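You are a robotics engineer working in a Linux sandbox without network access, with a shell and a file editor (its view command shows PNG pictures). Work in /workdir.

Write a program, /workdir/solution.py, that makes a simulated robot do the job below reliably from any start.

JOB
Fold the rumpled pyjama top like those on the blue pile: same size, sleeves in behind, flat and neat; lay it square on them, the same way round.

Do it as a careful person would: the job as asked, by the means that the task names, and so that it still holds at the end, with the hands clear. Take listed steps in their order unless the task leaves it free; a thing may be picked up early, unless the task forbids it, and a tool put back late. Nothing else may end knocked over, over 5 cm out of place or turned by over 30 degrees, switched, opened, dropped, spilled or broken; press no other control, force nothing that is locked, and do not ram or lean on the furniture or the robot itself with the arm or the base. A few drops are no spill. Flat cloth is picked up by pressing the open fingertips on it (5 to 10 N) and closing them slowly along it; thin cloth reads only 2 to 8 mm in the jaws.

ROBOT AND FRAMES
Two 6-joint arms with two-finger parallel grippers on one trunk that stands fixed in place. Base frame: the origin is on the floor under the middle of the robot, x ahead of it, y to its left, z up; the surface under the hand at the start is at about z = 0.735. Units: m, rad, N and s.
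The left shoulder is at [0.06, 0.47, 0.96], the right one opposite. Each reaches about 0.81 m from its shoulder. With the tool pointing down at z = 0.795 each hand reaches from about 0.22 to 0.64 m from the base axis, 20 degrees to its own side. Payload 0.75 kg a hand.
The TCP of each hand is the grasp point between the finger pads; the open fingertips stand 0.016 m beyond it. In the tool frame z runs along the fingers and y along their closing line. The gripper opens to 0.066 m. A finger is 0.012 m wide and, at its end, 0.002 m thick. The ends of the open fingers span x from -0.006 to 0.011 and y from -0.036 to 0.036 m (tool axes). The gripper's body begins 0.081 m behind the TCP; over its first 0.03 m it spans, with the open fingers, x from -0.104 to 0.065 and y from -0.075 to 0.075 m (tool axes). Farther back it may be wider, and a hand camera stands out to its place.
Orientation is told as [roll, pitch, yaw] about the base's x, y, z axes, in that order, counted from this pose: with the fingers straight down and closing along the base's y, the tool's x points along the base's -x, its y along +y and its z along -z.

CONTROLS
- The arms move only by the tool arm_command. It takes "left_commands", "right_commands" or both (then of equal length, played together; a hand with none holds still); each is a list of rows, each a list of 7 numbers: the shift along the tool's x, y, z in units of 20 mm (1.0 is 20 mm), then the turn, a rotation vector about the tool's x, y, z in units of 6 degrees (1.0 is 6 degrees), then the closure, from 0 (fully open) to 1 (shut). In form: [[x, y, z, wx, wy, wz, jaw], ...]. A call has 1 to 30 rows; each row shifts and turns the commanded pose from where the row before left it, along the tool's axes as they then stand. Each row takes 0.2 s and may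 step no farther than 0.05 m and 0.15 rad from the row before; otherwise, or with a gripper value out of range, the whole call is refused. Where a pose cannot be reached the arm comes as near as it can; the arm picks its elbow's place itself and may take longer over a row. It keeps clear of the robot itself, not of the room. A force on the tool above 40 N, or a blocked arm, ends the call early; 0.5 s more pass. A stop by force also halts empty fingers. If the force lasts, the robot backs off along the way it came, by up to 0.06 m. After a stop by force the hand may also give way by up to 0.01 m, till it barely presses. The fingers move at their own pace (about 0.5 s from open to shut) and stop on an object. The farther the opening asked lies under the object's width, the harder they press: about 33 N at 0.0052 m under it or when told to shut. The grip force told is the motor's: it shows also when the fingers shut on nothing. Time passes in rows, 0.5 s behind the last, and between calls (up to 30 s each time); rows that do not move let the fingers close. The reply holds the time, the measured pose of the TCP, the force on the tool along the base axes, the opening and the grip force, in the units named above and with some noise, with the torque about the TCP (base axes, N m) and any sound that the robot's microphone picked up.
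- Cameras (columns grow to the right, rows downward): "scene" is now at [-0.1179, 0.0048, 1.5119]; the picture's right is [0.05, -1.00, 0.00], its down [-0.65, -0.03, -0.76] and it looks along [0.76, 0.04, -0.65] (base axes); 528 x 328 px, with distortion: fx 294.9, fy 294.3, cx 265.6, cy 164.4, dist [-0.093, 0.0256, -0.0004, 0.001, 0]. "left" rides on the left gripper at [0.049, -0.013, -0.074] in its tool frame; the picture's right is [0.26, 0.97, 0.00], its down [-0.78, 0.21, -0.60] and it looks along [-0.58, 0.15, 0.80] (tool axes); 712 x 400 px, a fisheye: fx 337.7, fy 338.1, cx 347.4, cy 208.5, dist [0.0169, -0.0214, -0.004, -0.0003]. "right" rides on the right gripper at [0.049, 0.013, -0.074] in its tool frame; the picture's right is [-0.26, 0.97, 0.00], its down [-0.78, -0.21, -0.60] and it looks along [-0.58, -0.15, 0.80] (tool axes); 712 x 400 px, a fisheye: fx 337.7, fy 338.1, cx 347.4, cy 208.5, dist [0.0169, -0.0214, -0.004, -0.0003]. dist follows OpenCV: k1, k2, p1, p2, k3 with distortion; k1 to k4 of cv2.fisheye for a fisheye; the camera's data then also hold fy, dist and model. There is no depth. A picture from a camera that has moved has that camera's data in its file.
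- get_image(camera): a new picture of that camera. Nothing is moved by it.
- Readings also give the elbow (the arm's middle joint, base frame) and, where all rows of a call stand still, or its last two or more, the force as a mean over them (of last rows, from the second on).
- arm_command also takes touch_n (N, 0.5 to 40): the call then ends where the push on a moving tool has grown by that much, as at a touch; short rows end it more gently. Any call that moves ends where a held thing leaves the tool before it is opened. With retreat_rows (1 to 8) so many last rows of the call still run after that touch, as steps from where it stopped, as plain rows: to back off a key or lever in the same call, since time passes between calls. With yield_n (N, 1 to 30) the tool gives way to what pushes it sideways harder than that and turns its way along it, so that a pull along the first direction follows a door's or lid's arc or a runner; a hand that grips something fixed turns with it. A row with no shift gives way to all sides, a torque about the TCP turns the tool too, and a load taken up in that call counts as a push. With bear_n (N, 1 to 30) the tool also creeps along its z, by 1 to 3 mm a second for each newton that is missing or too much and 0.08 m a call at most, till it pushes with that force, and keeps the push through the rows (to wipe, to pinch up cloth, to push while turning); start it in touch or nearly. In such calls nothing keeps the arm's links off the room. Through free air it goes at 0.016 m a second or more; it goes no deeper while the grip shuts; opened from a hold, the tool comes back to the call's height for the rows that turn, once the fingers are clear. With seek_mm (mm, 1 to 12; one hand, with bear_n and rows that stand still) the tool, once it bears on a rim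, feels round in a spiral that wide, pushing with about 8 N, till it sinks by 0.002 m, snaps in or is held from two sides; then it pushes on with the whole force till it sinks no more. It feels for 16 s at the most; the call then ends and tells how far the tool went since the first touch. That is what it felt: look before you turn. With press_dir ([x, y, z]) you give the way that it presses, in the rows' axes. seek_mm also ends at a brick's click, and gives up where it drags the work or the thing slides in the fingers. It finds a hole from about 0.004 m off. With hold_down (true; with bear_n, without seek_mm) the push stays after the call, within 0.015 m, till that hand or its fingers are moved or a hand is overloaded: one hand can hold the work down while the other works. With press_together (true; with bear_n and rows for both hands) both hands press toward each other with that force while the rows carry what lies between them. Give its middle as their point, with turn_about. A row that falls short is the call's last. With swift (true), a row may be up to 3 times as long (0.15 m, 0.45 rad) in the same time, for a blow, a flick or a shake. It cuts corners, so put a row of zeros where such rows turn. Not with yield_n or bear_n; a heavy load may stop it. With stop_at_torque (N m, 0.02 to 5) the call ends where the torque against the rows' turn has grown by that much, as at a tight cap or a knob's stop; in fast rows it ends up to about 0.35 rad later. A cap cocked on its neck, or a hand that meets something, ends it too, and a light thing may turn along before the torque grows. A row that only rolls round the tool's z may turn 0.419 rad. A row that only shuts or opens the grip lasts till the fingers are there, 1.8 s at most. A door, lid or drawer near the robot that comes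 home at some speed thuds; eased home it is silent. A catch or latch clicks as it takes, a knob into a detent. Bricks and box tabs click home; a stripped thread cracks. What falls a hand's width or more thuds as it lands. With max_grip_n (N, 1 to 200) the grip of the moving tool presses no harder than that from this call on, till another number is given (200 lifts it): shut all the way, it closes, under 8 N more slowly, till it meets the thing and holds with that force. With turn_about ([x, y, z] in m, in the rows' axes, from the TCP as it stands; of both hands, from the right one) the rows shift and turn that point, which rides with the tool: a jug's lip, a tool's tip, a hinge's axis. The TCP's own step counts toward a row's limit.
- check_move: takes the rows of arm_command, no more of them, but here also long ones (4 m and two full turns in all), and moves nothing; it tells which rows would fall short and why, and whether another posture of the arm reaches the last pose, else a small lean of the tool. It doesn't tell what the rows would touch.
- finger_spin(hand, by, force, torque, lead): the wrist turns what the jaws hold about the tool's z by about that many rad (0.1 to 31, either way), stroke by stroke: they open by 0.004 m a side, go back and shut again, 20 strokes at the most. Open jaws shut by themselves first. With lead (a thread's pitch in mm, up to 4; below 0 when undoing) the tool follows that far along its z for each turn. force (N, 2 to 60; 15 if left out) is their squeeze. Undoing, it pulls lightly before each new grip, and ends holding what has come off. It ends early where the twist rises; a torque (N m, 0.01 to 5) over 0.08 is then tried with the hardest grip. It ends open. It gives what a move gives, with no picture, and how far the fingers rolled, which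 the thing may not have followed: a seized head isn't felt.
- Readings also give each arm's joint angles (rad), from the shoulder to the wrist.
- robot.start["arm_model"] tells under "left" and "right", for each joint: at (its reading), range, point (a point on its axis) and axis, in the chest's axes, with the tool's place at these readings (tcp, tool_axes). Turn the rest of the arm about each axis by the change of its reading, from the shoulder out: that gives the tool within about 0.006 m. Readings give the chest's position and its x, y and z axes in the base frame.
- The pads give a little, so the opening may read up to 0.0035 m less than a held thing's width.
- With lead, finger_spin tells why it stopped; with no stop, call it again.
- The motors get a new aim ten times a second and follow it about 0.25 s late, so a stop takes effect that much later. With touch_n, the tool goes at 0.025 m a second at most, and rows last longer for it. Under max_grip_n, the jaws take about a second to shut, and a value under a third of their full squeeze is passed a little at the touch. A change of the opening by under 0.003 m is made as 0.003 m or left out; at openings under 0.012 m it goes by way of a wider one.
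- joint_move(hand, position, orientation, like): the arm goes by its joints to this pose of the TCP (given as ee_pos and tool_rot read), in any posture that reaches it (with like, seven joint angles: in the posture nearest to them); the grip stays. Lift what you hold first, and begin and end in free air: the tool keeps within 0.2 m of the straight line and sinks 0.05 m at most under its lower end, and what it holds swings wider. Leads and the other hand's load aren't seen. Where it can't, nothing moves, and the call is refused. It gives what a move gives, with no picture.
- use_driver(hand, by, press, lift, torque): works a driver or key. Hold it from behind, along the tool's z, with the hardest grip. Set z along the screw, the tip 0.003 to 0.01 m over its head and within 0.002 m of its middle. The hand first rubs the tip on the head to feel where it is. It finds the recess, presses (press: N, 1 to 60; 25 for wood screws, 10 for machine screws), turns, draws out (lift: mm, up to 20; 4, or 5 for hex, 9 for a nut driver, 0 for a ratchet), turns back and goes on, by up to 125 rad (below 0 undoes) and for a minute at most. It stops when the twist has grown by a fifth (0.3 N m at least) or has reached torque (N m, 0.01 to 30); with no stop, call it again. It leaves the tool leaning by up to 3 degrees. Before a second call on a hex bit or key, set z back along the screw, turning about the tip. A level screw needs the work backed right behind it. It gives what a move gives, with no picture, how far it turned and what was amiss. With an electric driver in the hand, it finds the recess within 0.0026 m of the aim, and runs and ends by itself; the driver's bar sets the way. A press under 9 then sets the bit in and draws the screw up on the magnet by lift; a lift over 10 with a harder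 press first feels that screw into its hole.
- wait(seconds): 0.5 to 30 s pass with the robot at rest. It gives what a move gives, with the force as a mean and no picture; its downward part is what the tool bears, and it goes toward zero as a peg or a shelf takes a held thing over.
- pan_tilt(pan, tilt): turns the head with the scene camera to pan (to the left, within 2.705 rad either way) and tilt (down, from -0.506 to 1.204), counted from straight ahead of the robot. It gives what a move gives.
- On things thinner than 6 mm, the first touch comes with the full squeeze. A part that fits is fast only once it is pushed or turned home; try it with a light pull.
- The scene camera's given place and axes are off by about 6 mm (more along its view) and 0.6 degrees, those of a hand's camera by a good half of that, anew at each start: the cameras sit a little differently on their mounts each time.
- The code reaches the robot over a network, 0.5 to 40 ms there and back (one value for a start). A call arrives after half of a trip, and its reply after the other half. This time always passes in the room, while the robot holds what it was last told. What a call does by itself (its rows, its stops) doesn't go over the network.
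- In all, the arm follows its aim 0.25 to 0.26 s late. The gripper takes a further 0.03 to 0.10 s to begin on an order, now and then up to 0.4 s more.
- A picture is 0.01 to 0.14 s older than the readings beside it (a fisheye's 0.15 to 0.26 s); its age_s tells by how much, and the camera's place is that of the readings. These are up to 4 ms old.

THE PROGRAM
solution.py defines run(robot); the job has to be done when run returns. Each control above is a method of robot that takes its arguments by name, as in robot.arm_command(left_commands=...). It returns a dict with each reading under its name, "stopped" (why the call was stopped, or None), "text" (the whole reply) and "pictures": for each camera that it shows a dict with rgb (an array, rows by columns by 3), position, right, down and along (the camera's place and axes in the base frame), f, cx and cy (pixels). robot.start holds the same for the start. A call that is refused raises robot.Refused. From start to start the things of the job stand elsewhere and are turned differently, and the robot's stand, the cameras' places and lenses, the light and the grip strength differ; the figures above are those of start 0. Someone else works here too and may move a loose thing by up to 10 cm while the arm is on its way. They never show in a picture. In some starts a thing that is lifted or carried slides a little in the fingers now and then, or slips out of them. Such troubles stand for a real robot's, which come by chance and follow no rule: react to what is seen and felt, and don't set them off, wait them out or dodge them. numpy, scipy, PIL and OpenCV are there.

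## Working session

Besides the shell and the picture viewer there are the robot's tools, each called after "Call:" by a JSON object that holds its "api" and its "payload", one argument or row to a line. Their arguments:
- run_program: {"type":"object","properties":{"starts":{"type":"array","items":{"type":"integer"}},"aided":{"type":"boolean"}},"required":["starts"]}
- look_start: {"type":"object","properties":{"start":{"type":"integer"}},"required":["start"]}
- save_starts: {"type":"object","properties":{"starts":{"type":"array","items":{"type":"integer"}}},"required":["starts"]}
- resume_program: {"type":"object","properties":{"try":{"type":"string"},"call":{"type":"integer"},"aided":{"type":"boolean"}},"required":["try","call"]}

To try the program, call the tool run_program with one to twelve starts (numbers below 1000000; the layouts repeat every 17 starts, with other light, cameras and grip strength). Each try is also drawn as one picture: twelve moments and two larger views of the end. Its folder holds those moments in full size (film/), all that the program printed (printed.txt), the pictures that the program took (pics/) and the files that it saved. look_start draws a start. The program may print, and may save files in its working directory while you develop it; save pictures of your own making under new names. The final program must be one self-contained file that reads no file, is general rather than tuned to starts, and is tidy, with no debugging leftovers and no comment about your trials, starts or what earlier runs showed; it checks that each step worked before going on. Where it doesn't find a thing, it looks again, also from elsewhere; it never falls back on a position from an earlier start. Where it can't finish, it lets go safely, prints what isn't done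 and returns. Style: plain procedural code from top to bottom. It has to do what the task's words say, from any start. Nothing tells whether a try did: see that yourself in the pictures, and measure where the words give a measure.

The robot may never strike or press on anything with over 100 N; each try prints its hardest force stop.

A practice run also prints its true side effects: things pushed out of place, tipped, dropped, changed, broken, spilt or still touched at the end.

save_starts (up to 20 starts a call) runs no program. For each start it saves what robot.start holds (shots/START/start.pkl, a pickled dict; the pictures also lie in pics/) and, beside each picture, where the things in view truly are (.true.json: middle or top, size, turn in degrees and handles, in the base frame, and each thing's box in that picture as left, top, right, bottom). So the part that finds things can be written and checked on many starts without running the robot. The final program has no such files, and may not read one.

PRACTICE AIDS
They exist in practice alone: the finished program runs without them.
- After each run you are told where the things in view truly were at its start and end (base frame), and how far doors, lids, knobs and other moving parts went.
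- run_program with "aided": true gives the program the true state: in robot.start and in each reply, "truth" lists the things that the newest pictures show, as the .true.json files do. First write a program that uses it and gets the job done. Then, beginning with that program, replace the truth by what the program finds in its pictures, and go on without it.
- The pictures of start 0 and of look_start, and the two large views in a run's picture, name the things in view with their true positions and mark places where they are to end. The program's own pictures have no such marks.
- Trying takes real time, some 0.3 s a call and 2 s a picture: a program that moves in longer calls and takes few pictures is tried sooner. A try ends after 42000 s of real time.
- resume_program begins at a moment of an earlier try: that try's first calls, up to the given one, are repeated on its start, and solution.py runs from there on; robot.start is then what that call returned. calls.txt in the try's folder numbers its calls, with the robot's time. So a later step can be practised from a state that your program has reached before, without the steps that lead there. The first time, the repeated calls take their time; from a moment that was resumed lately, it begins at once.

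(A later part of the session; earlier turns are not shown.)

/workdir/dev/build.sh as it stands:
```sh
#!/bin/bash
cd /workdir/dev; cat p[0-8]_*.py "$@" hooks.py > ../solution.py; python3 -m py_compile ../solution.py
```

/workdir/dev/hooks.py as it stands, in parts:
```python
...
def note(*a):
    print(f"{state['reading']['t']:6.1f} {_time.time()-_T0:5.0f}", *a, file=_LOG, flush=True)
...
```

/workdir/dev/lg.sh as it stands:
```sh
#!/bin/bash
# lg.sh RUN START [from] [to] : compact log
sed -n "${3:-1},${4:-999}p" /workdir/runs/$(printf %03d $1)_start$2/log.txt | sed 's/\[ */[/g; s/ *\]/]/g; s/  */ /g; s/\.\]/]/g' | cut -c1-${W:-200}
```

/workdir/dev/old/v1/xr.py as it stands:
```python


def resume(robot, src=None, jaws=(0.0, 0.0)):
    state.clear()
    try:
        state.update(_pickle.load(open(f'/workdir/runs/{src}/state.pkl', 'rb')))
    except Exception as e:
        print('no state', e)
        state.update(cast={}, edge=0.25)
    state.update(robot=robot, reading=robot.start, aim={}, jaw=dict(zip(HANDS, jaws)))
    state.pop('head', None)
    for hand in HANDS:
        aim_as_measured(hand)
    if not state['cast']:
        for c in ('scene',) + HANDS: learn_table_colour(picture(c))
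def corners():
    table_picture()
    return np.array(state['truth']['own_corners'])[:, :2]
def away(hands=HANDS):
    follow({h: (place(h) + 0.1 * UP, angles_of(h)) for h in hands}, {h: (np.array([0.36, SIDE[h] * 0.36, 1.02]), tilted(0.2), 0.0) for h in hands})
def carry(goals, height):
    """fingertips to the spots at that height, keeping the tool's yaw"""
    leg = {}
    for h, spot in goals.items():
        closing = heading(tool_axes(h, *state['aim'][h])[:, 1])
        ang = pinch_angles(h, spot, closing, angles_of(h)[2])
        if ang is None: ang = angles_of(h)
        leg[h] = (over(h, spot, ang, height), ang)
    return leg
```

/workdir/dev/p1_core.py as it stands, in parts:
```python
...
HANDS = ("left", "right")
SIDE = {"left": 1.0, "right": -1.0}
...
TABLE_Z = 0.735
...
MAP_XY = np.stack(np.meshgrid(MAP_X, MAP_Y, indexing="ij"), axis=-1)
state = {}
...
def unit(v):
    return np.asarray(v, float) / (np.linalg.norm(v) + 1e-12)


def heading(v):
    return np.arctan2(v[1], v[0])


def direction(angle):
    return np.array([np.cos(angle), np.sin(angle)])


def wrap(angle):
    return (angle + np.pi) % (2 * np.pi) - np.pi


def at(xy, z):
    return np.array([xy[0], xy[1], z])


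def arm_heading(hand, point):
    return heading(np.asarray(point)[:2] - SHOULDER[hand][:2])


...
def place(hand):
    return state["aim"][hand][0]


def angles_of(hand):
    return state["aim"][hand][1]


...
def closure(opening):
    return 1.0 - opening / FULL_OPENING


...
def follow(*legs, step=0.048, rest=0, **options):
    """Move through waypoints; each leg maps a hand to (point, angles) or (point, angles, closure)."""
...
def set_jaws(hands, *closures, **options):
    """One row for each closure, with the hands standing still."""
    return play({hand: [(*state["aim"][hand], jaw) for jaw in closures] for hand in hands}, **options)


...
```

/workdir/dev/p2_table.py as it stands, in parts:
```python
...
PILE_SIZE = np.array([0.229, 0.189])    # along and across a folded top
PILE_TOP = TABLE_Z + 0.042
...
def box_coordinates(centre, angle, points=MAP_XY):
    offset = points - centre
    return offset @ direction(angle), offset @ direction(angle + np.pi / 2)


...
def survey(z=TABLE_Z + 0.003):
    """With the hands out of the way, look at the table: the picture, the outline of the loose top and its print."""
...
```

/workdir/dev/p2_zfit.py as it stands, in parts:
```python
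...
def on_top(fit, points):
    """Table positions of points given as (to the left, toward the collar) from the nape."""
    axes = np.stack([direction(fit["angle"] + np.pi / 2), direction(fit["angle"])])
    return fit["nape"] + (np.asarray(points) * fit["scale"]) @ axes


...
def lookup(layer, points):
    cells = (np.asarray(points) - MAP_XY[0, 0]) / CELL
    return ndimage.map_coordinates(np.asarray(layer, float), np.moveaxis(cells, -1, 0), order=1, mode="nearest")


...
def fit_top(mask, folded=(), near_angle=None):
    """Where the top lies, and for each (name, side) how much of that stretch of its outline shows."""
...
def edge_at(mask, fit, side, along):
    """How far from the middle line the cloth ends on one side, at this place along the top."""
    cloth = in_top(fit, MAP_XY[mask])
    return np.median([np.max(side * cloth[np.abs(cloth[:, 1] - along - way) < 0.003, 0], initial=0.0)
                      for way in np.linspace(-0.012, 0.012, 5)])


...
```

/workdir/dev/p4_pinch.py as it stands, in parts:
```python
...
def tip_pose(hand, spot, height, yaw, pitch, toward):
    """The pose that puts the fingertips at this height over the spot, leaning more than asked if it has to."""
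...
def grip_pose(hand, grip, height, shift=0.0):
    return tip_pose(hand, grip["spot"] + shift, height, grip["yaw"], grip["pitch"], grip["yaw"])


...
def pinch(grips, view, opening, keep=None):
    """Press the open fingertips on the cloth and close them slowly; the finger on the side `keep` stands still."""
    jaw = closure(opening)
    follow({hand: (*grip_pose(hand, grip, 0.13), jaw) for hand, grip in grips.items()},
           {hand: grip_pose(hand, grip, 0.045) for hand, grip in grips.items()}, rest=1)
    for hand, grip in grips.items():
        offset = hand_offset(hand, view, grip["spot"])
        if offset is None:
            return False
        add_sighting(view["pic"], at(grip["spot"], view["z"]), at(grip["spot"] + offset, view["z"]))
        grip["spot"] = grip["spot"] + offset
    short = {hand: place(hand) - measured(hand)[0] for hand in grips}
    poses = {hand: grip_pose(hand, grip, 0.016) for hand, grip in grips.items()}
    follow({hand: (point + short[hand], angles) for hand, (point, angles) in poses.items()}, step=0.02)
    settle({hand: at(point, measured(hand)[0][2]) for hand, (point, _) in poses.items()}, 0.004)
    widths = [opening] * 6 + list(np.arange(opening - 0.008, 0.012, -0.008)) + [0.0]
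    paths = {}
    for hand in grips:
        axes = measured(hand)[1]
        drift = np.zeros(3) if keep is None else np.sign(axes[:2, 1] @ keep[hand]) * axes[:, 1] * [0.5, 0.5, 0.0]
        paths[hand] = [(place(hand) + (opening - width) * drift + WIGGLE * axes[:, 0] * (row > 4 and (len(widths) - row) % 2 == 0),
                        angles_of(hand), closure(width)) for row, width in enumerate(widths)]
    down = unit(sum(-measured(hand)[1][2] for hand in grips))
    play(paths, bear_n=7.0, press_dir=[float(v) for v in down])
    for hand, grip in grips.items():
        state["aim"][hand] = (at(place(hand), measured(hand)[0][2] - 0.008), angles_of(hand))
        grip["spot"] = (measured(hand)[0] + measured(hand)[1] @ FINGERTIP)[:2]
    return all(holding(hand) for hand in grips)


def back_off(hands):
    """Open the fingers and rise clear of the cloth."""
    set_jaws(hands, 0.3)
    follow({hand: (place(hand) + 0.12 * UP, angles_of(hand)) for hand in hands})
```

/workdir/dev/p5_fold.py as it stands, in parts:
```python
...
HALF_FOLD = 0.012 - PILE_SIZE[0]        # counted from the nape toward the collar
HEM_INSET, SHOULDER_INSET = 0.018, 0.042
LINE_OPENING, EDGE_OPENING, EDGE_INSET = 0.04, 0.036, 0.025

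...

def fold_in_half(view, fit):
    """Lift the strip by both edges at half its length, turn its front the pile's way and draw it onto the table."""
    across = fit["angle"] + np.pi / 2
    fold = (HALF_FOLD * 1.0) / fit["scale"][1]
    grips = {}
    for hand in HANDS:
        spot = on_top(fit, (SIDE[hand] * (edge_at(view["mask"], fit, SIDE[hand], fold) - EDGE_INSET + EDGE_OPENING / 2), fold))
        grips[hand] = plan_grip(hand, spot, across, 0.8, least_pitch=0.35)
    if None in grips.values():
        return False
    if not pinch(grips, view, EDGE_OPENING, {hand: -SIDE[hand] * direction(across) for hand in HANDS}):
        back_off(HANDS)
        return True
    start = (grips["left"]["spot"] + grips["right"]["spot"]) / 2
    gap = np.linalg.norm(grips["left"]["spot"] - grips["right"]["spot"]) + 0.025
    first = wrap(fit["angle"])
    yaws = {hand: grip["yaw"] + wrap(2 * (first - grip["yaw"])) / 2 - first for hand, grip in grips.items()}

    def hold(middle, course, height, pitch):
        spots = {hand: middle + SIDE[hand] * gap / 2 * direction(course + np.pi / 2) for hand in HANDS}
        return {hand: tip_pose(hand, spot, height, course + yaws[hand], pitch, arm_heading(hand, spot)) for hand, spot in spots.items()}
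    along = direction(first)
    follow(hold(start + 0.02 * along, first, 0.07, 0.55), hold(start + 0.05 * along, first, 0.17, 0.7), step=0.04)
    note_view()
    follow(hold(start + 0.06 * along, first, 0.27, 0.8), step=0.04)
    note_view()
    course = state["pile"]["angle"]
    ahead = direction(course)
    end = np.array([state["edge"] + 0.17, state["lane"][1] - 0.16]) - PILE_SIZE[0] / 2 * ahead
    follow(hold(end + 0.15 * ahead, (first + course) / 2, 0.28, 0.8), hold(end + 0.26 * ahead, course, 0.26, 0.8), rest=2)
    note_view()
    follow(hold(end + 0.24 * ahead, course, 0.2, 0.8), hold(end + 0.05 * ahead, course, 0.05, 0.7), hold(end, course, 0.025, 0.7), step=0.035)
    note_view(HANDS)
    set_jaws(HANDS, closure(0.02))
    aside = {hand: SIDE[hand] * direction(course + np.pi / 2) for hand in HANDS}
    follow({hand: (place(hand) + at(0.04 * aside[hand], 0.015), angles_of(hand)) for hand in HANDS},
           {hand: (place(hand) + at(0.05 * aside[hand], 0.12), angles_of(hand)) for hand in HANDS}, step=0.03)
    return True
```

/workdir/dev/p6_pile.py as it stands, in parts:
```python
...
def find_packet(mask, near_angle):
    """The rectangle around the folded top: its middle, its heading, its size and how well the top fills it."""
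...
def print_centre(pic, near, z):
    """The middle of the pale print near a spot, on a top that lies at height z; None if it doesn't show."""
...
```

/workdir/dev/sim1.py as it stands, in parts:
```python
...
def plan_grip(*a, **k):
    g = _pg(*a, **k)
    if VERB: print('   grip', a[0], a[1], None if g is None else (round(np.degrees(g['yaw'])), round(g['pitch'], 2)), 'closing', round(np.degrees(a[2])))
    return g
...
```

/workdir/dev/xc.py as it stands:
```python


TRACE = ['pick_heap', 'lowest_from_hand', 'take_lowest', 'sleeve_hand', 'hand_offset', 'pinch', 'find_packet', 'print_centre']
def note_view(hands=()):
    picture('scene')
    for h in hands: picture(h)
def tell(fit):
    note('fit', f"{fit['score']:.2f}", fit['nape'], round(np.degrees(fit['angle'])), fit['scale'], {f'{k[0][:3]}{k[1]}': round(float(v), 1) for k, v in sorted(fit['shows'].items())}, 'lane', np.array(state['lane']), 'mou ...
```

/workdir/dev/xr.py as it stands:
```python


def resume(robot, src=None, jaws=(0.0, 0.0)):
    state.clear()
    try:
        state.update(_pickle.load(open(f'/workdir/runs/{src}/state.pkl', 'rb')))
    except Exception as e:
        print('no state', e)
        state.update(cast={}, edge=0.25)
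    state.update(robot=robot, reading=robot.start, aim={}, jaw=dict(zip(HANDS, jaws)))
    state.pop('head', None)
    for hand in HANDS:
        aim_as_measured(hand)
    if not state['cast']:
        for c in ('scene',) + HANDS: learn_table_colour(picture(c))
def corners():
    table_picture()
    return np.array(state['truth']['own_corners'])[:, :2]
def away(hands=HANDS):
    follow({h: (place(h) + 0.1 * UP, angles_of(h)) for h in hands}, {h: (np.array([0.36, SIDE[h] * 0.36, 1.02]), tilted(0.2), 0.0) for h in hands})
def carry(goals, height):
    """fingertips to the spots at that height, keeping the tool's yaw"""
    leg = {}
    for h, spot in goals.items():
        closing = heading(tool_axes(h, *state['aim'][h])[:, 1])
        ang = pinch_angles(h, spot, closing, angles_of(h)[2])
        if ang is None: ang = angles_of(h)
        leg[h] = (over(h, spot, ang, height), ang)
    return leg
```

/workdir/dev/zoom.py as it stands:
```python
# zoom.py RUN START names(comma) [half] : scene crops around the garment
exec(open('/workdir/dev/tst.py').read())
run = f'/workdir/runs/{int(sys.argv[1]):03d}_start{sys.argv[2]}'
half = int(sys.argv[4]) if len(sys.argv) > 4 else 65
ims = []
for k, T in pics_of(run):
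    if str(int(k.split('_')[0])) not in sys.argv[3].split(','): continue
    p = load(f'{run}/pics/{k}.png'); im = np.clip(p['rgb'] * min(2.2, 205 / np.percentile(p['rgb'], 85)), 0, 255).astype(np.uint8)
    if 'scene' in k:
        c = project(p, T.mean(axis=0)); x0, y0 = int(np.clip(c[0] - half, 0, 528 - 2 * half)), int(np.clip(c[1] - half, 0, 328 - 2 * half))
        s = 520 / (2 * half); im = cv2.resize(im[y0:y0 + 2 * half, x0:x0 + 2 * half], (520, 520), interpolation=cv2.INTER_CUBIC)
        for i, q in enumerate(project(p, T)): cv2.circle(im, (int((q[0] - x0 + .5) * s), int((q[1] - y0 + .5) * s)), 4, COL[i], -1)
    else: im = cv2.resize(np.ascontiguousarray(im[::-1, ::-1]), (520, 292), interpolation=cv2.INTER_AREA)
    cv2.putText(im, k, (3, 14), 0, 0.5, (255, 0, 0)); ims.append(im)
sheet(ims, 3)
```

View /workdir/pics/a.png

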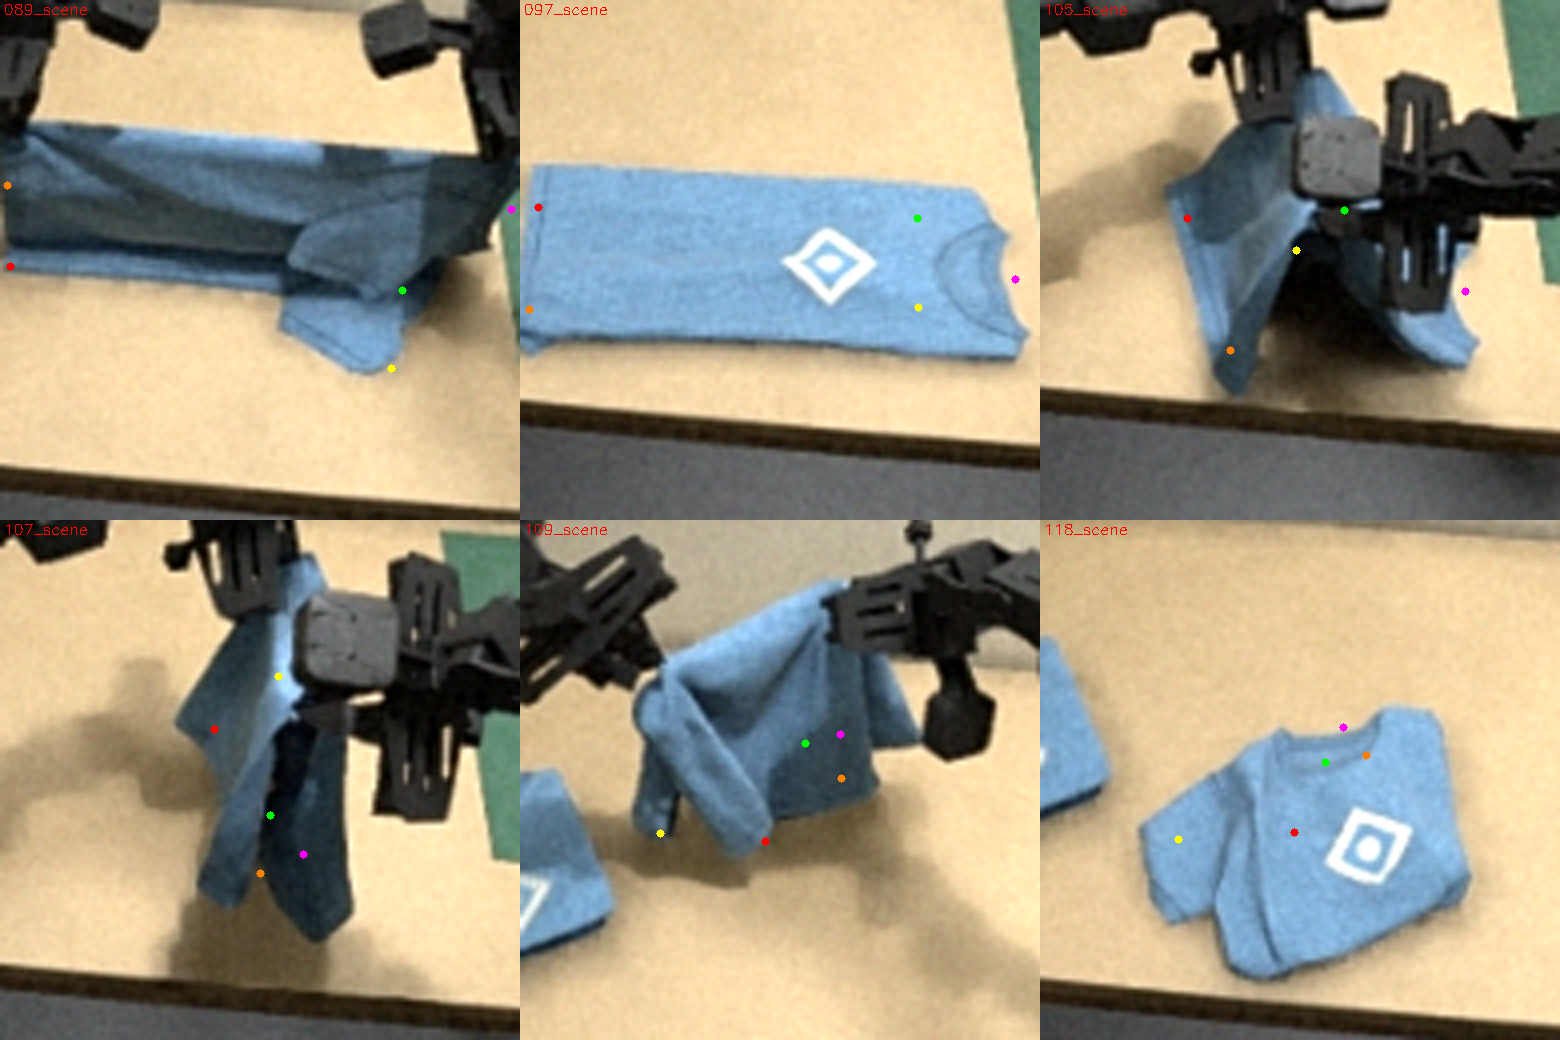

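```bash
cd /workdir/dev
python3 - <<'E'
s=open('p5_fold.py').read()
a=s.index('def fold_in_half')
s=s[:a]+'''def fold_in_half(view, fit):
    """Lift the strip by both edges at half its length, turn its front the pile's way and draw it onto the table."""
    first = wrap(fit["angle"])
    far, near = HANDS if first < 0 else HANDS[::-1]
    fold = HALF_FOLD / fit["scale"][1]
    spots = {hand: on_top(fit, (SIDE[hand] * (edge_at(view["mask"], fit, SIDE[hand], fold) - SIDE_INSET), fold)) for hand in HANDS}
    grips = {far: plan_grip(far, spots[far], first - 0.25 * SIDE[far], 0.5, 0.0),
             near: plan_grip(near, spots[near], first, 0.5, 0.0, least_pitch=0.6)}
    if None in grips.values():
        return False
    if not pinch(grips, view, LINE_OPENING):
        back_off(HANDS)
        return True
    start = (grips["left"]["spot"] + grips["right"]["spot"]) / 2
    gap = np.linalg.norm(grips["left"]["spot"] - grips["right"]["spot"]) + 0.006

    def hold(middle, course, height, pitch):
        poses = {}
        for hand in HANDS:
            spot = middle + SIDE[hand] * gap / 2 * direction(course + np.pi / 2)
            yaw = arm_heading(hand, spot) + np.clip(grips[hand]["yaw"] + course - first - arm_heading(hand, spot), -2.7, 2.7)
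            toward = arm_heading(hand, spot) * (0.5 if hand == far else min(1.0, 0.3 + abs(course - first)))
            poses[hand] = tip_pose(hand, spot, height, yaw, pitch if hand == far else 0.8, toward)
        return poses
    along = direction(first)
    follow(hold(start + 0.02 * along, first, 0.07, 0.4), hold(start + 0.05 * along, first, 0.17, 0.5), step=0.04)
    note_view()
    follow(hold(start + 0.06 * along, first, 0.27, 0.6), step=0.04)
    note_view()
    course = state["pile"]["angle"]
    ahead = direction(course)
    end = np.array([state["edge"] + 0.17, state["lane"][1] - 0.16]) - PILE_SIZE[0] / 2 * ahead
    top = end + 0.25 * ahead
    follow(*[hold(start + share * (top - start), first + share * (course - first), 0.27, 0.6) for share in (0.33, 0.67, 1.0)], rest=2)
    note_view()
    follow(hold(end + 0.24 * ahead, course, 0.2, 0.6), hold(end + 0.06 * ahead, course, 0.04, 0.5), hold(end + 0.012 * ahead, course, 0.012, 0.5), step=0.035)
    note_view(HANDS)
    set_jaws(HANDS, closure(0.03))
    follow({hand: (place(hand) + at(-0.03 * ahead, 0.1), angles_of(hand)) for hand in HANDS}, step=0.03)
    return True
'''
s=s.replace("LINE_OPENING, EDGE_OPENING, EDGE_INSET = 0.04, 0.036, 0.025","SIDE_INSET = 0.022\nLINE_OPENING = 0.04")
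open('p5_fold.py','w').write(s)
E
python3 sim1.py v | grep -B2 "half" | cut -c1-150 | head -60; grep -n "121.8" ../runs/016_start10/calls.txt
cat > x5.py <<'E'
def run(robot):
    resume(robot, '016_start10')
    view = survey()
    fit = fit_top(view['mask'], (1, -1), -np.pi / 2); tell(fit)
    fold_in_half(view, fit)
    view = survey()
    find_packet(view['mask'], state['pile']['angle'])
E
./build.sh xr.py xc.py x5.py
```

```text
   grip left [ 0.462 -0.084] (-20, np.float64(0.74)) closing -104
   grip right [ 0.318 -0.084] (0, np.float64(0.6)) closing -90
half True                  t 91.5 elbow=0.559l@87.4 q5=0.263r@82.5 q4=1.359r@75.4 q6=3.125l@82.5 low=0.044l@82.5 wall=0.588l@87.4 q2=2.214l@87.4
--
   grip right [ 0.462 -0.064] (14, np.float64(0.0)) closing 104
   grip left [ 0.318 -0.064] (0, np.float64(0.6)) closing 90
half True                  t 87.9 elbow=0.549l@66.9 q5=0.259l@79.7 q4=1.103l@74.0 q6=2.751r@79.7 low=0.060l@71.5 wall=0.588l@84.6 q2=2.214l@84.6
--
   grip left [0.462 0.014] (-14, np.float64(0.18)) closing -104
   grip right [0.318 0.014] (0, np.float64(0.6)) closing -90
half True                  t 87.3 elbow=0.556r@83.6 q5=0.255r@78.7 q4=1.230r@73.2 q6=2.265r@73.2 low=0.051r@78.7 wall=0.588l@83.6 q2=2.224r@83.6
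--
   grip right [ 0.462 -0.014] (14, np.float64(0.18)) closing 104
   grip left [ 0.318 -0.014] (0, np.float64(0.6)) closing 90
half True                  t 89.7 elbow=0.559r@85.6 q5=0.267l@80.7 q4=1.230l@73.4 q6=3.067r@80.7 low=0.046r@80.7 wall=0.588l@85.6 q2=2.214r@85.6
--
   grip left [ 0.462 -0.024] (-14, np.float64(0.38)) closing -104
   grip right [ 0.318 -0.024] (0, np.float64(0.6)) closing -90
half True                  t 90.3 elbow=0.559l@86.0 q5=0.260r@81.1 q4=1.333r@73.8 q6=3.123l@81.1 low=0.044l@81.1 wall=0.588l@86.0 q2=2.216l@86.0
--
   grip right [ 0.462 -0.052] (14, np.float64(0.0)) closing 104
   grip left [ 0.318 -0.052] (0, np.float64(0.6)) closing 90
half True                  t 87.5 elbow=0.549l@66.7 q5=0.262l@79.5 q4=1.133l@73.8 q6=2.483r@79.5 low=0.060l@71.3 wall=0.588l@84.4 q2=2.212l@84.4
--
   grip left [ 0.462 -0.053] (-14, np.float64(0.56)) closing -104
   grip right [ 0.318 -0.053] (0, np.float64(0.6)) closing -90
half True                  t 90.7 elbow=0.559l@86.4 q5=0.260r@81.5 q4=1.372r@74.2 q6=3.131l@81.5 low=0.044l@81.5 wall=0.588l@86.4 q2=2.215l@86.4
--
   grip right [ 0.462 -0.064] (14, np.float64(0.0)) closing 104
   grip left [ 0.318 -0.064] (0, np.float64(0.6)) closing 90
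half True                  t 87.7 elbow=0.549l@66.9 q5=0.260l@79.7 q4=1.105l@74.0 q6=2.537r@79.7 low=0.060l@71.5 wall=0.588l@84.6 q2=2.214l@84.6
--
   grip left [0.512 0.014] (-14, np.float64(0.38)) closing -104
   grip right [0.368 0.014] (0, np.float64(0.6)) closing -90
half True                  t 87.9 elbow=0.542r@84.4 q5=0.256r@79.5 q4=1.207r@73.4 q6=2.498l@79.5 low=0.054r@79.5 wall=0.588l@84.4 q2=2.209r@84.4
--
   grip right [ 0.512 -0.014] (14, np.float64(0.38)) closing 104
   grip left [ 0.368 -0.014] (0, np.float64(0.6)) closing 90
half True                  t 89.1 elbow=0.546r@85.2 q5=0.265l@80.3 q4=1.207l@73.6 q6=3.081r@80.3 low=0.046r@80.3 wall=0.588l@85.2 q2=2.204r@85.2
78:78 121.8 s arm_command
79:79 121.8 s get_image
```

```bash
cd /workdir/dev; python3 - <<'E'
s=open('p5_fold.py').read()
s=s.replace("-2.7, 2.7)","-2.6, 2.6)").replace("(0.5 if hand == far else min(1.0, 0.3 + abs(course - first)))","(1.0 if hand == far else min(1.0, 0.5 + abs(course - first)))")
s=s.replace("pitch if hand == far else 0.8, toward","pitch if hand == far else max(pitch, 0.65), toward")
s=s.replace("course, 0.04, 0.5), hold(end + 0.012 * ahead, course, 0.012, 0.5)","course, 0.04, 0.3), hold(end + 0.012 * ahead, course, 0.012, 0.25)")
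open('p5_fold.py','w').write(s)
E
python3 sim1.py | grep "half" | cut -c1-150; ./build.sh xr.py xc.py x5.py
```

```text
half True                  t 91.7 elbow=0.550r@68.1 q5=0.263r@82.7 q4=1.290r@75.4 q6=2.600l@82.7 low=0.045l@72.9 wall=0.588l@87.6 q2=2.206l@87.6
half True                  t 88.1 elbow=0.549l@66.9 q5=0.259l@79.9 q4=0.819l@74.0 q6=1.876l@74.0 low=0.060l@71.5 wall=0.588l@84.8 q2=2.214l@84.8
half True                  t 87.3 elbow=0.556r@83.6 q5=0.288r@78.7 q4=0.960r@73.2 q6=2.009r@73.2 low=0.053r@78.7 wall=0.588l@83.6 q2=2.223r@83.6
half True                  t 89.5 elbow=0.549l@66.5 q5=0.267l@80.5 q4=0.960l@73.4 q6=2.600r@80.5 low=0.060l@70.9 wall=0.588l@85.4 q2=2.208r@85.4
half True                  t 90.1 elbow=0.550r@66.7 q5=0.260r@81.1 q4=1.082r@73.8 q6=2.600l@81.1 low=0.060r@71.3 wall=0.588l@86.0 q2=2.206l@86.0
half True                  t 87.5 elbow=0.549l@66.7 q5=0.262l@79.5 q4=0.851l@73.8 q6=1.907l@73.8 low=0.060l@71.3 wall=0.588l@84.4 q2=2.212l@84.4
half True                  t 90.5 elbow=0.549r@66.9 q5=0.260r@81.5 q4=1.177r@74.2 q6=2.600l@85.1 low=0.060r@71.7 wall=0.588l@86.4 q2=2.206l@86.4
half True                  t 87.5 elbow=0.549l@66.9 q5=0.260l@79.5 q4=0.822l@74.0 q6=1.878l@74.0 low=0.060l@71.5 wall=0.588l@84.4 q2=2.214l@84.4
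half True                  t 87.9 elbow=0.542r@84.4 q5=0.256r@79.5 q4=0.871r@73.4 q6=1.827r@73.4 low=0.054r@79.5 wall=0.588l@84.4 q2=2.209r@84.4
half True                  t 89.1 elbow=0.538l@66.5 q5=0.265l@80.3 q4=0.871l@73.6 q6=2.600r@80.3 low=0.060l@71.1 wall=0.588l@85.2 q2=2.201l@85.2
```

Call:
{"api": "resume_program", "payload": {
  "try": "016_start10",
  "call": 78,
  "aided": true
}}

```text
start 10: the program ran to its end; ended at 150 s after 23 calls; force stops 0; side effects: none; picture: runs/017_start10/film.png
truly, at the start (base frame, m): rumpled pyjama top middle [0.475, -0.005, 0.757], its own corners (two of the hem, then the upper outer ends) [[0.427, -0.033, 0.738], [0.478, 0.001, 0.737], [0.514, -0.063, 0.736], [0.42, 0.105, 0.736]], the middle of its top edge [0.517, 0.035, 0.737], 22% lying open; folded pyjama top middle [0.478, 0.344, 0.766], turned -59.0 degrees; folded pyjama top middle [0.484, 0.349, 0.745], turned -61.0 degrees; slatted drainer middle [0.32, -0.355, 0.744], turned 0.0 degrees; pink soap middle [0.32, -0.47, 0.747], turned 0.0 degrees
truly, at the end (base frame, m): rumpled pyjama top middle [0.423, 0.03, 0.749], its own corners (two of the hem, then the upper outer ends) [[0.436, 0.126, 0.737], [0.502, -0.047, 0.742], [0.522, 0.018, 0.736], [0.456, 0.103, 0.736]], the middle of its top edge [0.519, 0.095, 0.737], 35% lying open; pink soap middle [0.32, -0.47, 0.747], turned 0.0 degrees; soap dish middle [0.32, -0.595, 0.75], turned 0.0 degrees; slatted drainer middle [0.32, -0.355, 0.744], turned 0.0 degrees; soap lid middle [0.32, -0.72, 0.759], turned 0.0 degrees; folded pyjama top middle [0.478, 0.344, 0.766], turned -59.0 degrees; folded pyjama top middle [0.484, 0.349, 0.745], turned -61.0 degrees
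```

```bash
cd /workdir/dev; W=200 ./lg.sh 17 10 | grep -v " pic \["; grep -o "pic \['[0-9a-z_]*" ../runs/017_start10/log.txt | tr '\n' ' '; python3 zoom.py 17 10 $(seq -s, 105 140)
```

```text
 122.6 232 #1 1 l[0.24 0.5 1.03] e[-0. 0. 0] F[4. 0. -8] w63.7 q4=-0.0 r[0.24 -0.501 1.03] e[0. -1. 0] F[2. 1. -8] w66.0 q4=0.0
 123.6 234 fit 0.83 [0.413 -0.23] -88 [0.981 0.989] {'hem-1': 1.0, 'hem1': 1.0, 'nec-1': 0.8, 'nec1': 1.0, 'sho-1': 0.0, 'sho1': 1.0, 'sid-1': 1.0, 'sid1': 1.0} lane [-0.274 0.198] mount [-0.005 -0.01
 128.0 236 #4 16 l[0.478 -0.003 0.805] e[9. 7. 9] F[-7. 9. 4] w39.7 q4=-0.3 r[0.344 -0.019 0.803] e[10. -3. 8] F[1. 5. 5] w39.5 q4=-0.8
 128.0 237 < hand_offset (left, {pic:<pic>, mask:<(380, 581)>, print:<(380, 581)>, hidden:<(380, 581)>, z:0.738}, [0.472 -0.011]) -> [0.008 0.002]
 128.0 238 < hand_offset (right, {pic:<pic>, mask:<(380, 581)>, print:<(380, 581)>, hidden:<(380, 581)>, z:0.738}, [0.342 -0.016]) -> [-0.009 0.001]
 129.3 241 #7 3 l[0.478 -0.005 0.767] e[10. 10. 9] F[-14. 19. 4] w39.7 q4=-0.3 r[0.33 -0.016 0.766] e[14. -4. 8] F[2. 5. 4] w39.5 q4=-0.9
 130.0 248 #8 1 l[0.478 -0.009 0.767] e[11. 8. 9] F[-16. 22. 4] w39.7 q4=-0.3 r[0.326 -0.015 0.764] e[15. -4. 7] F[2. 5. 3] w39.5 q4=-0.9
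 132.5 276 #9 10 l[0.479 -0.015 0.756] e[12. 3. -2] F[-14. 18. 12] w7.4 q4=-0.3 r[0.328 -0.014 0.754] e[16. -3. -4] F[-4. -8. 12] w4.4 q4=-0.9
 132.5 276 < pinch ({left:{spot:[0.482 -0.016], yaw:-0.211, pitch:0.360}, right:{spot:[0.335 -0.014], yaw:0.039, pitch:0.600}}, {pic:<pic>, mask:<(380, 581)>, print:<( -> True
 134.5 299 #10 6 l[0.488 -0.044 0.879] e[4. 11. -40] F[8. -9. -3] w5.9 q4=-0.0 r[0.339 -0.08 0.904] e[11. -7. -15] F[6. 10. -5] w2.2 q4=-0.8
 135.7 311 #12 3 l[0.488 -0.059 0.975] e[5. 4. -42] F[4. -5. -5] w5.8 q4=-0.0 r[0.336 -0.088 0.999] e[7. -6. -20] F[0. 0. -9] w2.2 q4=-0.5
 140.1 345 #14 19 l[0.502 0.175 0.998] e[2. 3. -19] F[14. -12. 2] w3.5 q4=-0.0 r[0.568 0.015 1.012] e[5. -4. -4] F[-18. -17. -4] w2.1 q4=-0.0
 143.0 365 #16 12 l[0.301 0.078 0.758] e[10. 8. -4] F[-4. 11. 6] w3.4 q4=-0.1 r[0.364 -0.085 0.755] e[12. -7. -7] F[9. 11. -4] w2.1 q4=-0.1
 144.8 378 #20 1 l[0.301 0.078 0.758] e[10. 8. -4] F[-2. 2. -0] w30.4 q4=-0.1 r[0.364 -0.085 0.755] e[12. -7. -7] F[6. 6. -4] w29.6 q4=-0.1
 146.2 384 #21 4 l[0.271 0.069 0.835] e[8. 11. -27] F[-1. 1. -8] w30.4 q4=-0.0 r[0.337 -0.095 0.848] e[12. -4. -14] F[8. 10. -5] w30.1 q4=-0.0
 150.3 386 #22 18 l[0.237 0.499 1.017] e[-3. -1. -13] F[2. -1. -6] w64.4 q4=0.0 r[0.243 -0.502 1.024] e[4. -2. -6] F[2. 0. -8] w66.0 q4=0.0
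 150.3 387 < find_packet (<(380, 581)>, 0.524) -> {centre:[0.44 0.017], angle:0.489, size:[0.235 0.239], fill:0.889}
pic ['102_scene pic ['104_left pic ['105_right pic ['111_scene pic ['113_scene pic ['115_scene pic ['117_scene pic ['118_left pic ['119_right pic ['123_scene (1560, 1560, 3)
```

View /workdir/pics/a.png

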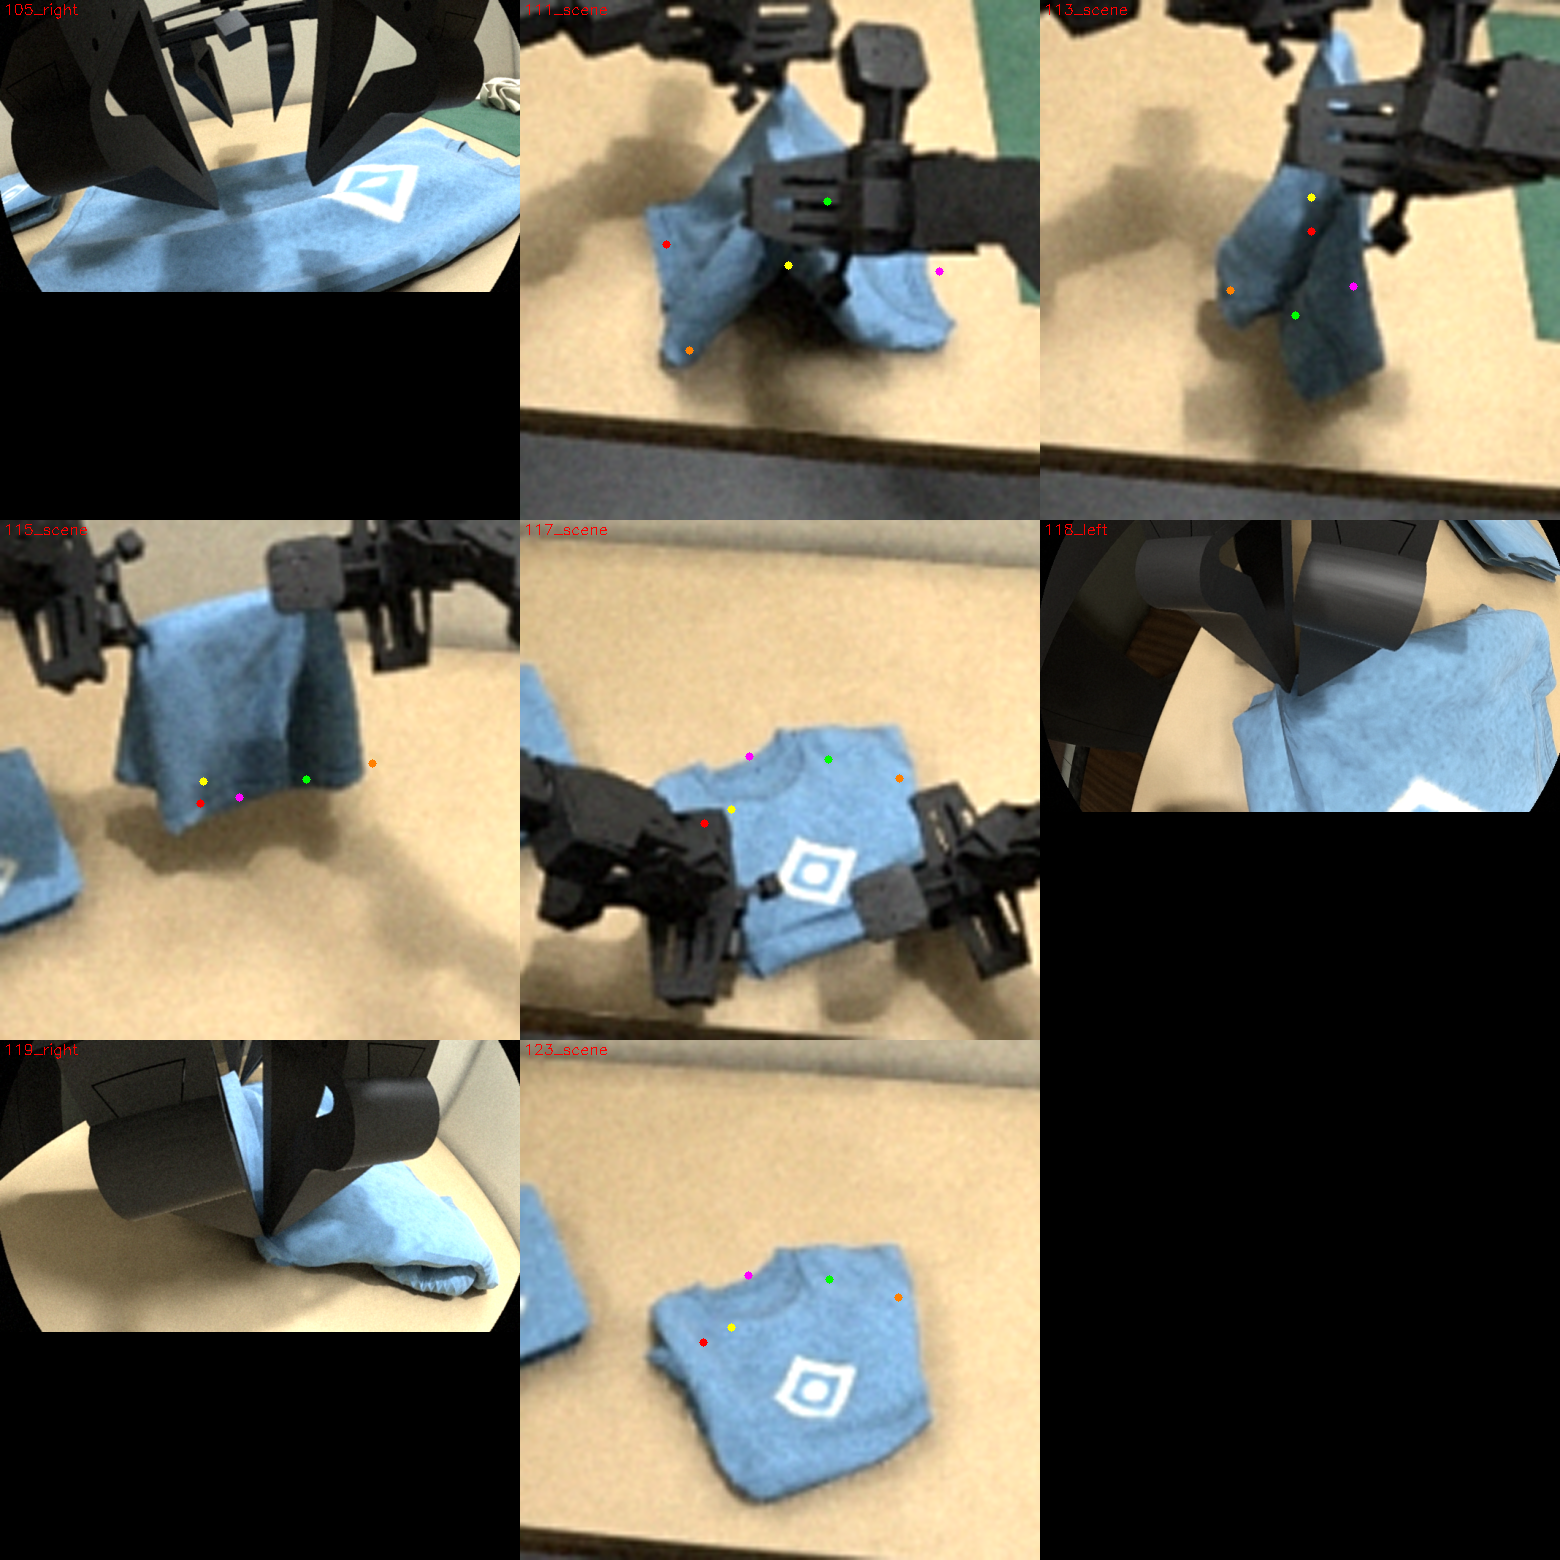

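```bash
cd /workdir/dev
tail -3 ../runs/017_start10/calls.txt
python3 - <<'E'
s=open('p4_pinch.py').read()
s=s.replace('''    return tip_pose(hand, grip["spot"] + shift, height, grip["yaw"], grip["pitch"], grip["yaw"])''','''    lean = grip["pitch"] * direction(grip["yaw"]) + grip.get("roll", 0.0)
    return tip_pose(hand, grip["spot"] + shift, height, grip["yaw"], np.linalg.norm(lean), heading(lean))''')
s=s.replace("grip_pose(hand, grip, 0.016)","grip_pose(hand, grip, grip.get(\"hover\", 0.016))")
open('p4_pinch.py','w').write(s)
E
cat > x6.py <<'E'
def run(robot):
    resume(robot, '017_start10')
    view = survey(TABLE_Z + 0.008)
    pile = state['pile']
    packet = find_packet(view['mask'], pile['angle'])
    spot = print_centre(view['pic'], packet['centre'] - 0.05 * direction(packet['angle']), TABLE_Z + 0.015)
    goal = print_centre(view['pic'], pile['centre'] - 0.05 * direction(pile['angle']), PILE_TOP)
    way = goal - spot; pull = unit(way)
    centre = MAP_XY[view['mask']].mean(axis=0)
    out = direction(packet['angle'] + np.pi / 2)
    pull0 = unit(pull + out)
    edge = centre + pull0 * max(t for t in np.arange(0, 0.2, 0.002) if lookup(view['mask'], centre + t * pull0) > 0.5)
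    note('centre', centre, 'edge', edge, 'way', way)
    grip = plan_grip('left', edge - 0.008 * out, heading(out), 0.3)
    grip.update(roll=-0.25 * out, hover=0.022)
    pinch({'left': grip}, view, 0.055, {'left': -out})
    note_view(['left'])
    D = np.linalg.norm(way)
    def at_way(s, h, roll=0.5):
        return {'left': grip_pose('left', dict(grip, roll=-roll * out), h, s * pull)}
    inside = [s for s in np.arange(0, D, 0.005) if np.all(np.abs(box_coordinates(pile['centre'], pile['angle'], grip['spot'] + s * pull)) < PILE_SIZE / 2)]
    s0 = inside[0]; note('s0', s0, D)
    follow(at_way(0.01, 0.035, 0.3), at_way(s0 - 0.08, 0.05, 0.3), step=0.025); note_view()
    follow(at_way(s0 - 0.02, 0.085), at_way(s0 + 0.03, 0.075), step=0.025); note_view(['left'])
    follow(at_way(s0 + 0.09, 0.06), step=0.025); note_view()
    follow(at_way(D + 0.015, 0.054), step=0.025); note_view(['left'])
    set_jaws(['left'], closure(0.03))
    follow({'left': (place('left') + at(0.04 * out, 0.02), angles_of('left'))}, {'left': (place('left') + at(0.04 * out, 0.12), angles_of('left'))}, step=0.03)
    survey()
E
./build.sh xr.py xc.py x6.py
```

```text
99 146.2 s arm_command
100 150.3 s arm_command
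101 150.3 s get_image
```

Call:
{"api": "resume_program", "payload": {
  "try": "017_start10",
  "call": 100,
  "aided": true
}}

```text
start 10: the program ran to its end; ended at 152 s after 3 calls; force stops 0; side effects: none; picture: runs/018_start10/film.png
truly, at the start (base frame, m): rumpled pyjama top middle [0.475, -0.005, 0.757], its own corners (two of the hem, then the upper outer ends) [[0.427, -0.033, 0.738], [0.478, 0.001, 0.737], [0.514, -0.063, 0.736], [0.42, 0.105, 0.736]], the middle of its top edge [0.517, 0.035, 0.737], 22% lying open; folded pyjama top middle [0.478, 0.344, 0.766], turned -59.0 degrees; folded pyjama top middle [0.484, 0.349, 0.745], turned -61.0 degrees; slatted drainer middle [0.32, -0.355, 0.744], turned 0.0 degrees; pink soap middle [0.32, -0.47, 0.747], turned 0.0 degrees
truly, at the end (base frame, m): rumpled pyjama top middle [0.423, 0.03, 0.749], its own corners (two of the hem, then the upper outer ends) [[0.436, 0.126, 0.737], [0.502, -0.047, 0.742], [0.522, 0.018, 0.736], [0.456, 0.103, 0.736]], the middle of its top edge [0.519, 0.095, 0.737], 35% lying open; pink soap middle [0.32, -0.47, 0.747], turned 0.0 degrees; soap dish middle [0.32, -0.595, 0.75], turned 0.0 degrees; slatted drainer middle [0.32, -0.355, 0.744], turned 0.0 degrees; soap lid middle [0.32, -0.72, 0.759], turned 0.0 degrees; folded pyjama top middle [0.478, 0.344, 0.766], turned -59.0 degrees; folded pyjama top middle [0.484, 0.349, 0.745], turned -61.0 degrees
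EXC RuntimeError: input and output rank must be > 0
```

```bash
cd /workdir/dev; sed -i 's/lookup(view\[.mask.\], centre + t \* pull0) > 0.5/lookup(view["mask"], [centre + t * pull0])[0] > 0.5/' x6.py; ./build.sh xr.py xc.py x6.py
```

```text
(no output)
```

Call:
{"api": "resume_program", "payload": {
  "try": "017_start10",
  "call": 100,
  "aided": true
}}

```text
start 10: the program ran to its end; ended at 170 s after 23 calls; force stops 0; side effects: none; picture: runs/019_start10/film.png
truly, at the start (base frame, m): rumpled pyjama top middle [0.475, -0.005, 0.757], its own corners (two of the hem, then the upper outer ends) [[0.427, -0.033, 0.738], [0.478, 0.001, 0.737], [0.514, -0.063, 0.736], [0.42, 0.105, 0.736]], the middle of its top edge [0.517, 0.035, 0.737], 22% lying open; folded pyjama top middle [0.478, 0.344, 0.766], turned -59.0 degrees; folded pyjama top middle [0.484, 0.349, 0.745], turned -61.0 degrees; slatted drainer middle [0.32, -0.355, 0.744], turned 0.0 degrees; pink soap middle [0.32, -0.47, 0.747], turned 0.0 degrees
truly, at the end (base frame, m): rumpled pyjama top middle [0.443, 0.302, 0.766], its own corners (two of the hem, then the upper outer ends) [[0.472, 0.398, 0.78], [0.503, 0.193, 0.742], [0.529, 0.261, 0.736], [0.493, 0.383, 0.778]], the middle of its top edge [0.554, 0.362, 0.778], 37% lying open; pink soap middle [0.32, -0.47, 0.747], turned 0.0 degrees; soap dish middle [0.32, -0.595, 0.75], turned 0.0 degrees; slatted drainer middle [0.32, -0.355, 0.744], turned 0.0 degrees; soap lid middle [0.32, -0.72, 0.759], turned 0.0 degrees; folded pyjama top middle [0.485, 0.409, 0.766], turned -66.0 degrees; folded pyjama top middle [0.493, 0.415, 0.745], turned -68.0 degrees
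```

```bash
cd /workdir/dev; W=170 ./lg.sh 19 10 | grep -v " pic \["; sed -i 's/^sheet(ims, 3)/sheet(ims, int(os.environ.get("COLS", 3)))/; s/520/Z/g; s/^ims = \[\]/ims = []; Z = int(os.environ.get("Z", 400))/; s/(Z, 292)/(Z, Z * 400 \/\/ 712)/' zoom.py; COLS=4 python3 zoom.py 19 10 $(seq -s, 130 190) 75
```

```text
 151.0 3 #1 1 l[0.239 0.502 1.034] e[-1. 2. 4] F[-5. -1. -8] w64.4 q4=0.0 r[0.24 -0.501 1.03] e[0. -1. -0] F[2. -2. -8] w66.0 q4=-0.0
 152.0 4 < find_packet (<(380, 581)>, 0.524) -> {centre:[0.436 0.017], angle:0.489, size:[0.233 0.238], fill:0.890}
 152.0 4 < print_centre (<pic>, [0.392 -0.006], 0.750) -> [0.398 0.012]
 152.0 4 < print_centre (<pic>, [0.425 0.307], 0.777) -> [0.426 0.283]
 152.0 4 centre [0.437 0.027] edge [0.413 0.149] way [0.029 0.271]
 155.5 6 #4 12 l[0.424 0.148 0.801] e[6. 1. 6] F[3. -2. 6] w55.4 q4=0.1
 155.5 7 < hand_offset (left, {pic:<pic>, mask:<(380, 581)>, print:<(380, 581)>, hidden:<(380, 581)>, z:0.743}, [0.417 0.142]) -> [-0.004 0.013]
 156.5 10 #6 2 l[0.414 0.159 0.776] e[7. 1. 9] F[2. -3. 5] w55.4 q4=0.2
 159.4 41 #7 12 l[0.429 0.137 0.756] e[9. 2. -11] F[-10. 10. 12] w8.6 q4=0.2
 159.4 41 < pinch ({left:{spot:[0.429 0.132], yaw:0.489, pitch:0.000, roll:[0.117 -0.221], hover:0.022}}, {pic:<pic>, mask:<(380, 581)>, print:<(380, 581)>, hidden:<(3 ->
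 159.4 42 s0 0.075 0.2722204220757996
 160.5 56 #10 3 l[0.425 0.145 0.776] e[-3. 13. -24] F[-2. 2. -8] w8.0 q4=0.2
 162.3 76 #12 6 l[0.441 0.245 0.811] e[2. 0. -13] F[11. -6. -8] w8.0 q4=0.7
 163.5 92 #15 3 l[0.448 0.304 0.801] e[3. 0. -8] F[10. -4. -5] w8.0 q4=0.9
 165.0 114 #17 5 l[0.459 0.423 0.803] e[1. -3. -0] F[-9. -2. 2] w8.0 q4=0.9
 166.4 128 #20 1 l[0.459 0.423 0.803] e[1. -2. -0] F[-2. -0. -1] w30.0 q4=0.8
 168.1 139 #21 6 l[0.437 0.46 0.911] e[-2. -1. -12] F[-0. -1. -8] w30.0 q4=0.6
 169.9 140 #22 6 l[0.243 0.499 1.027] e[3. -1. -3] F[8. 2. 4] w65.8 q4=0.0 r[0.24 -0.501 1.03] e[0. -1. 0] F[3. -1. -7] w66.0 q4=-0.0
(1200, 1600, 3)
```

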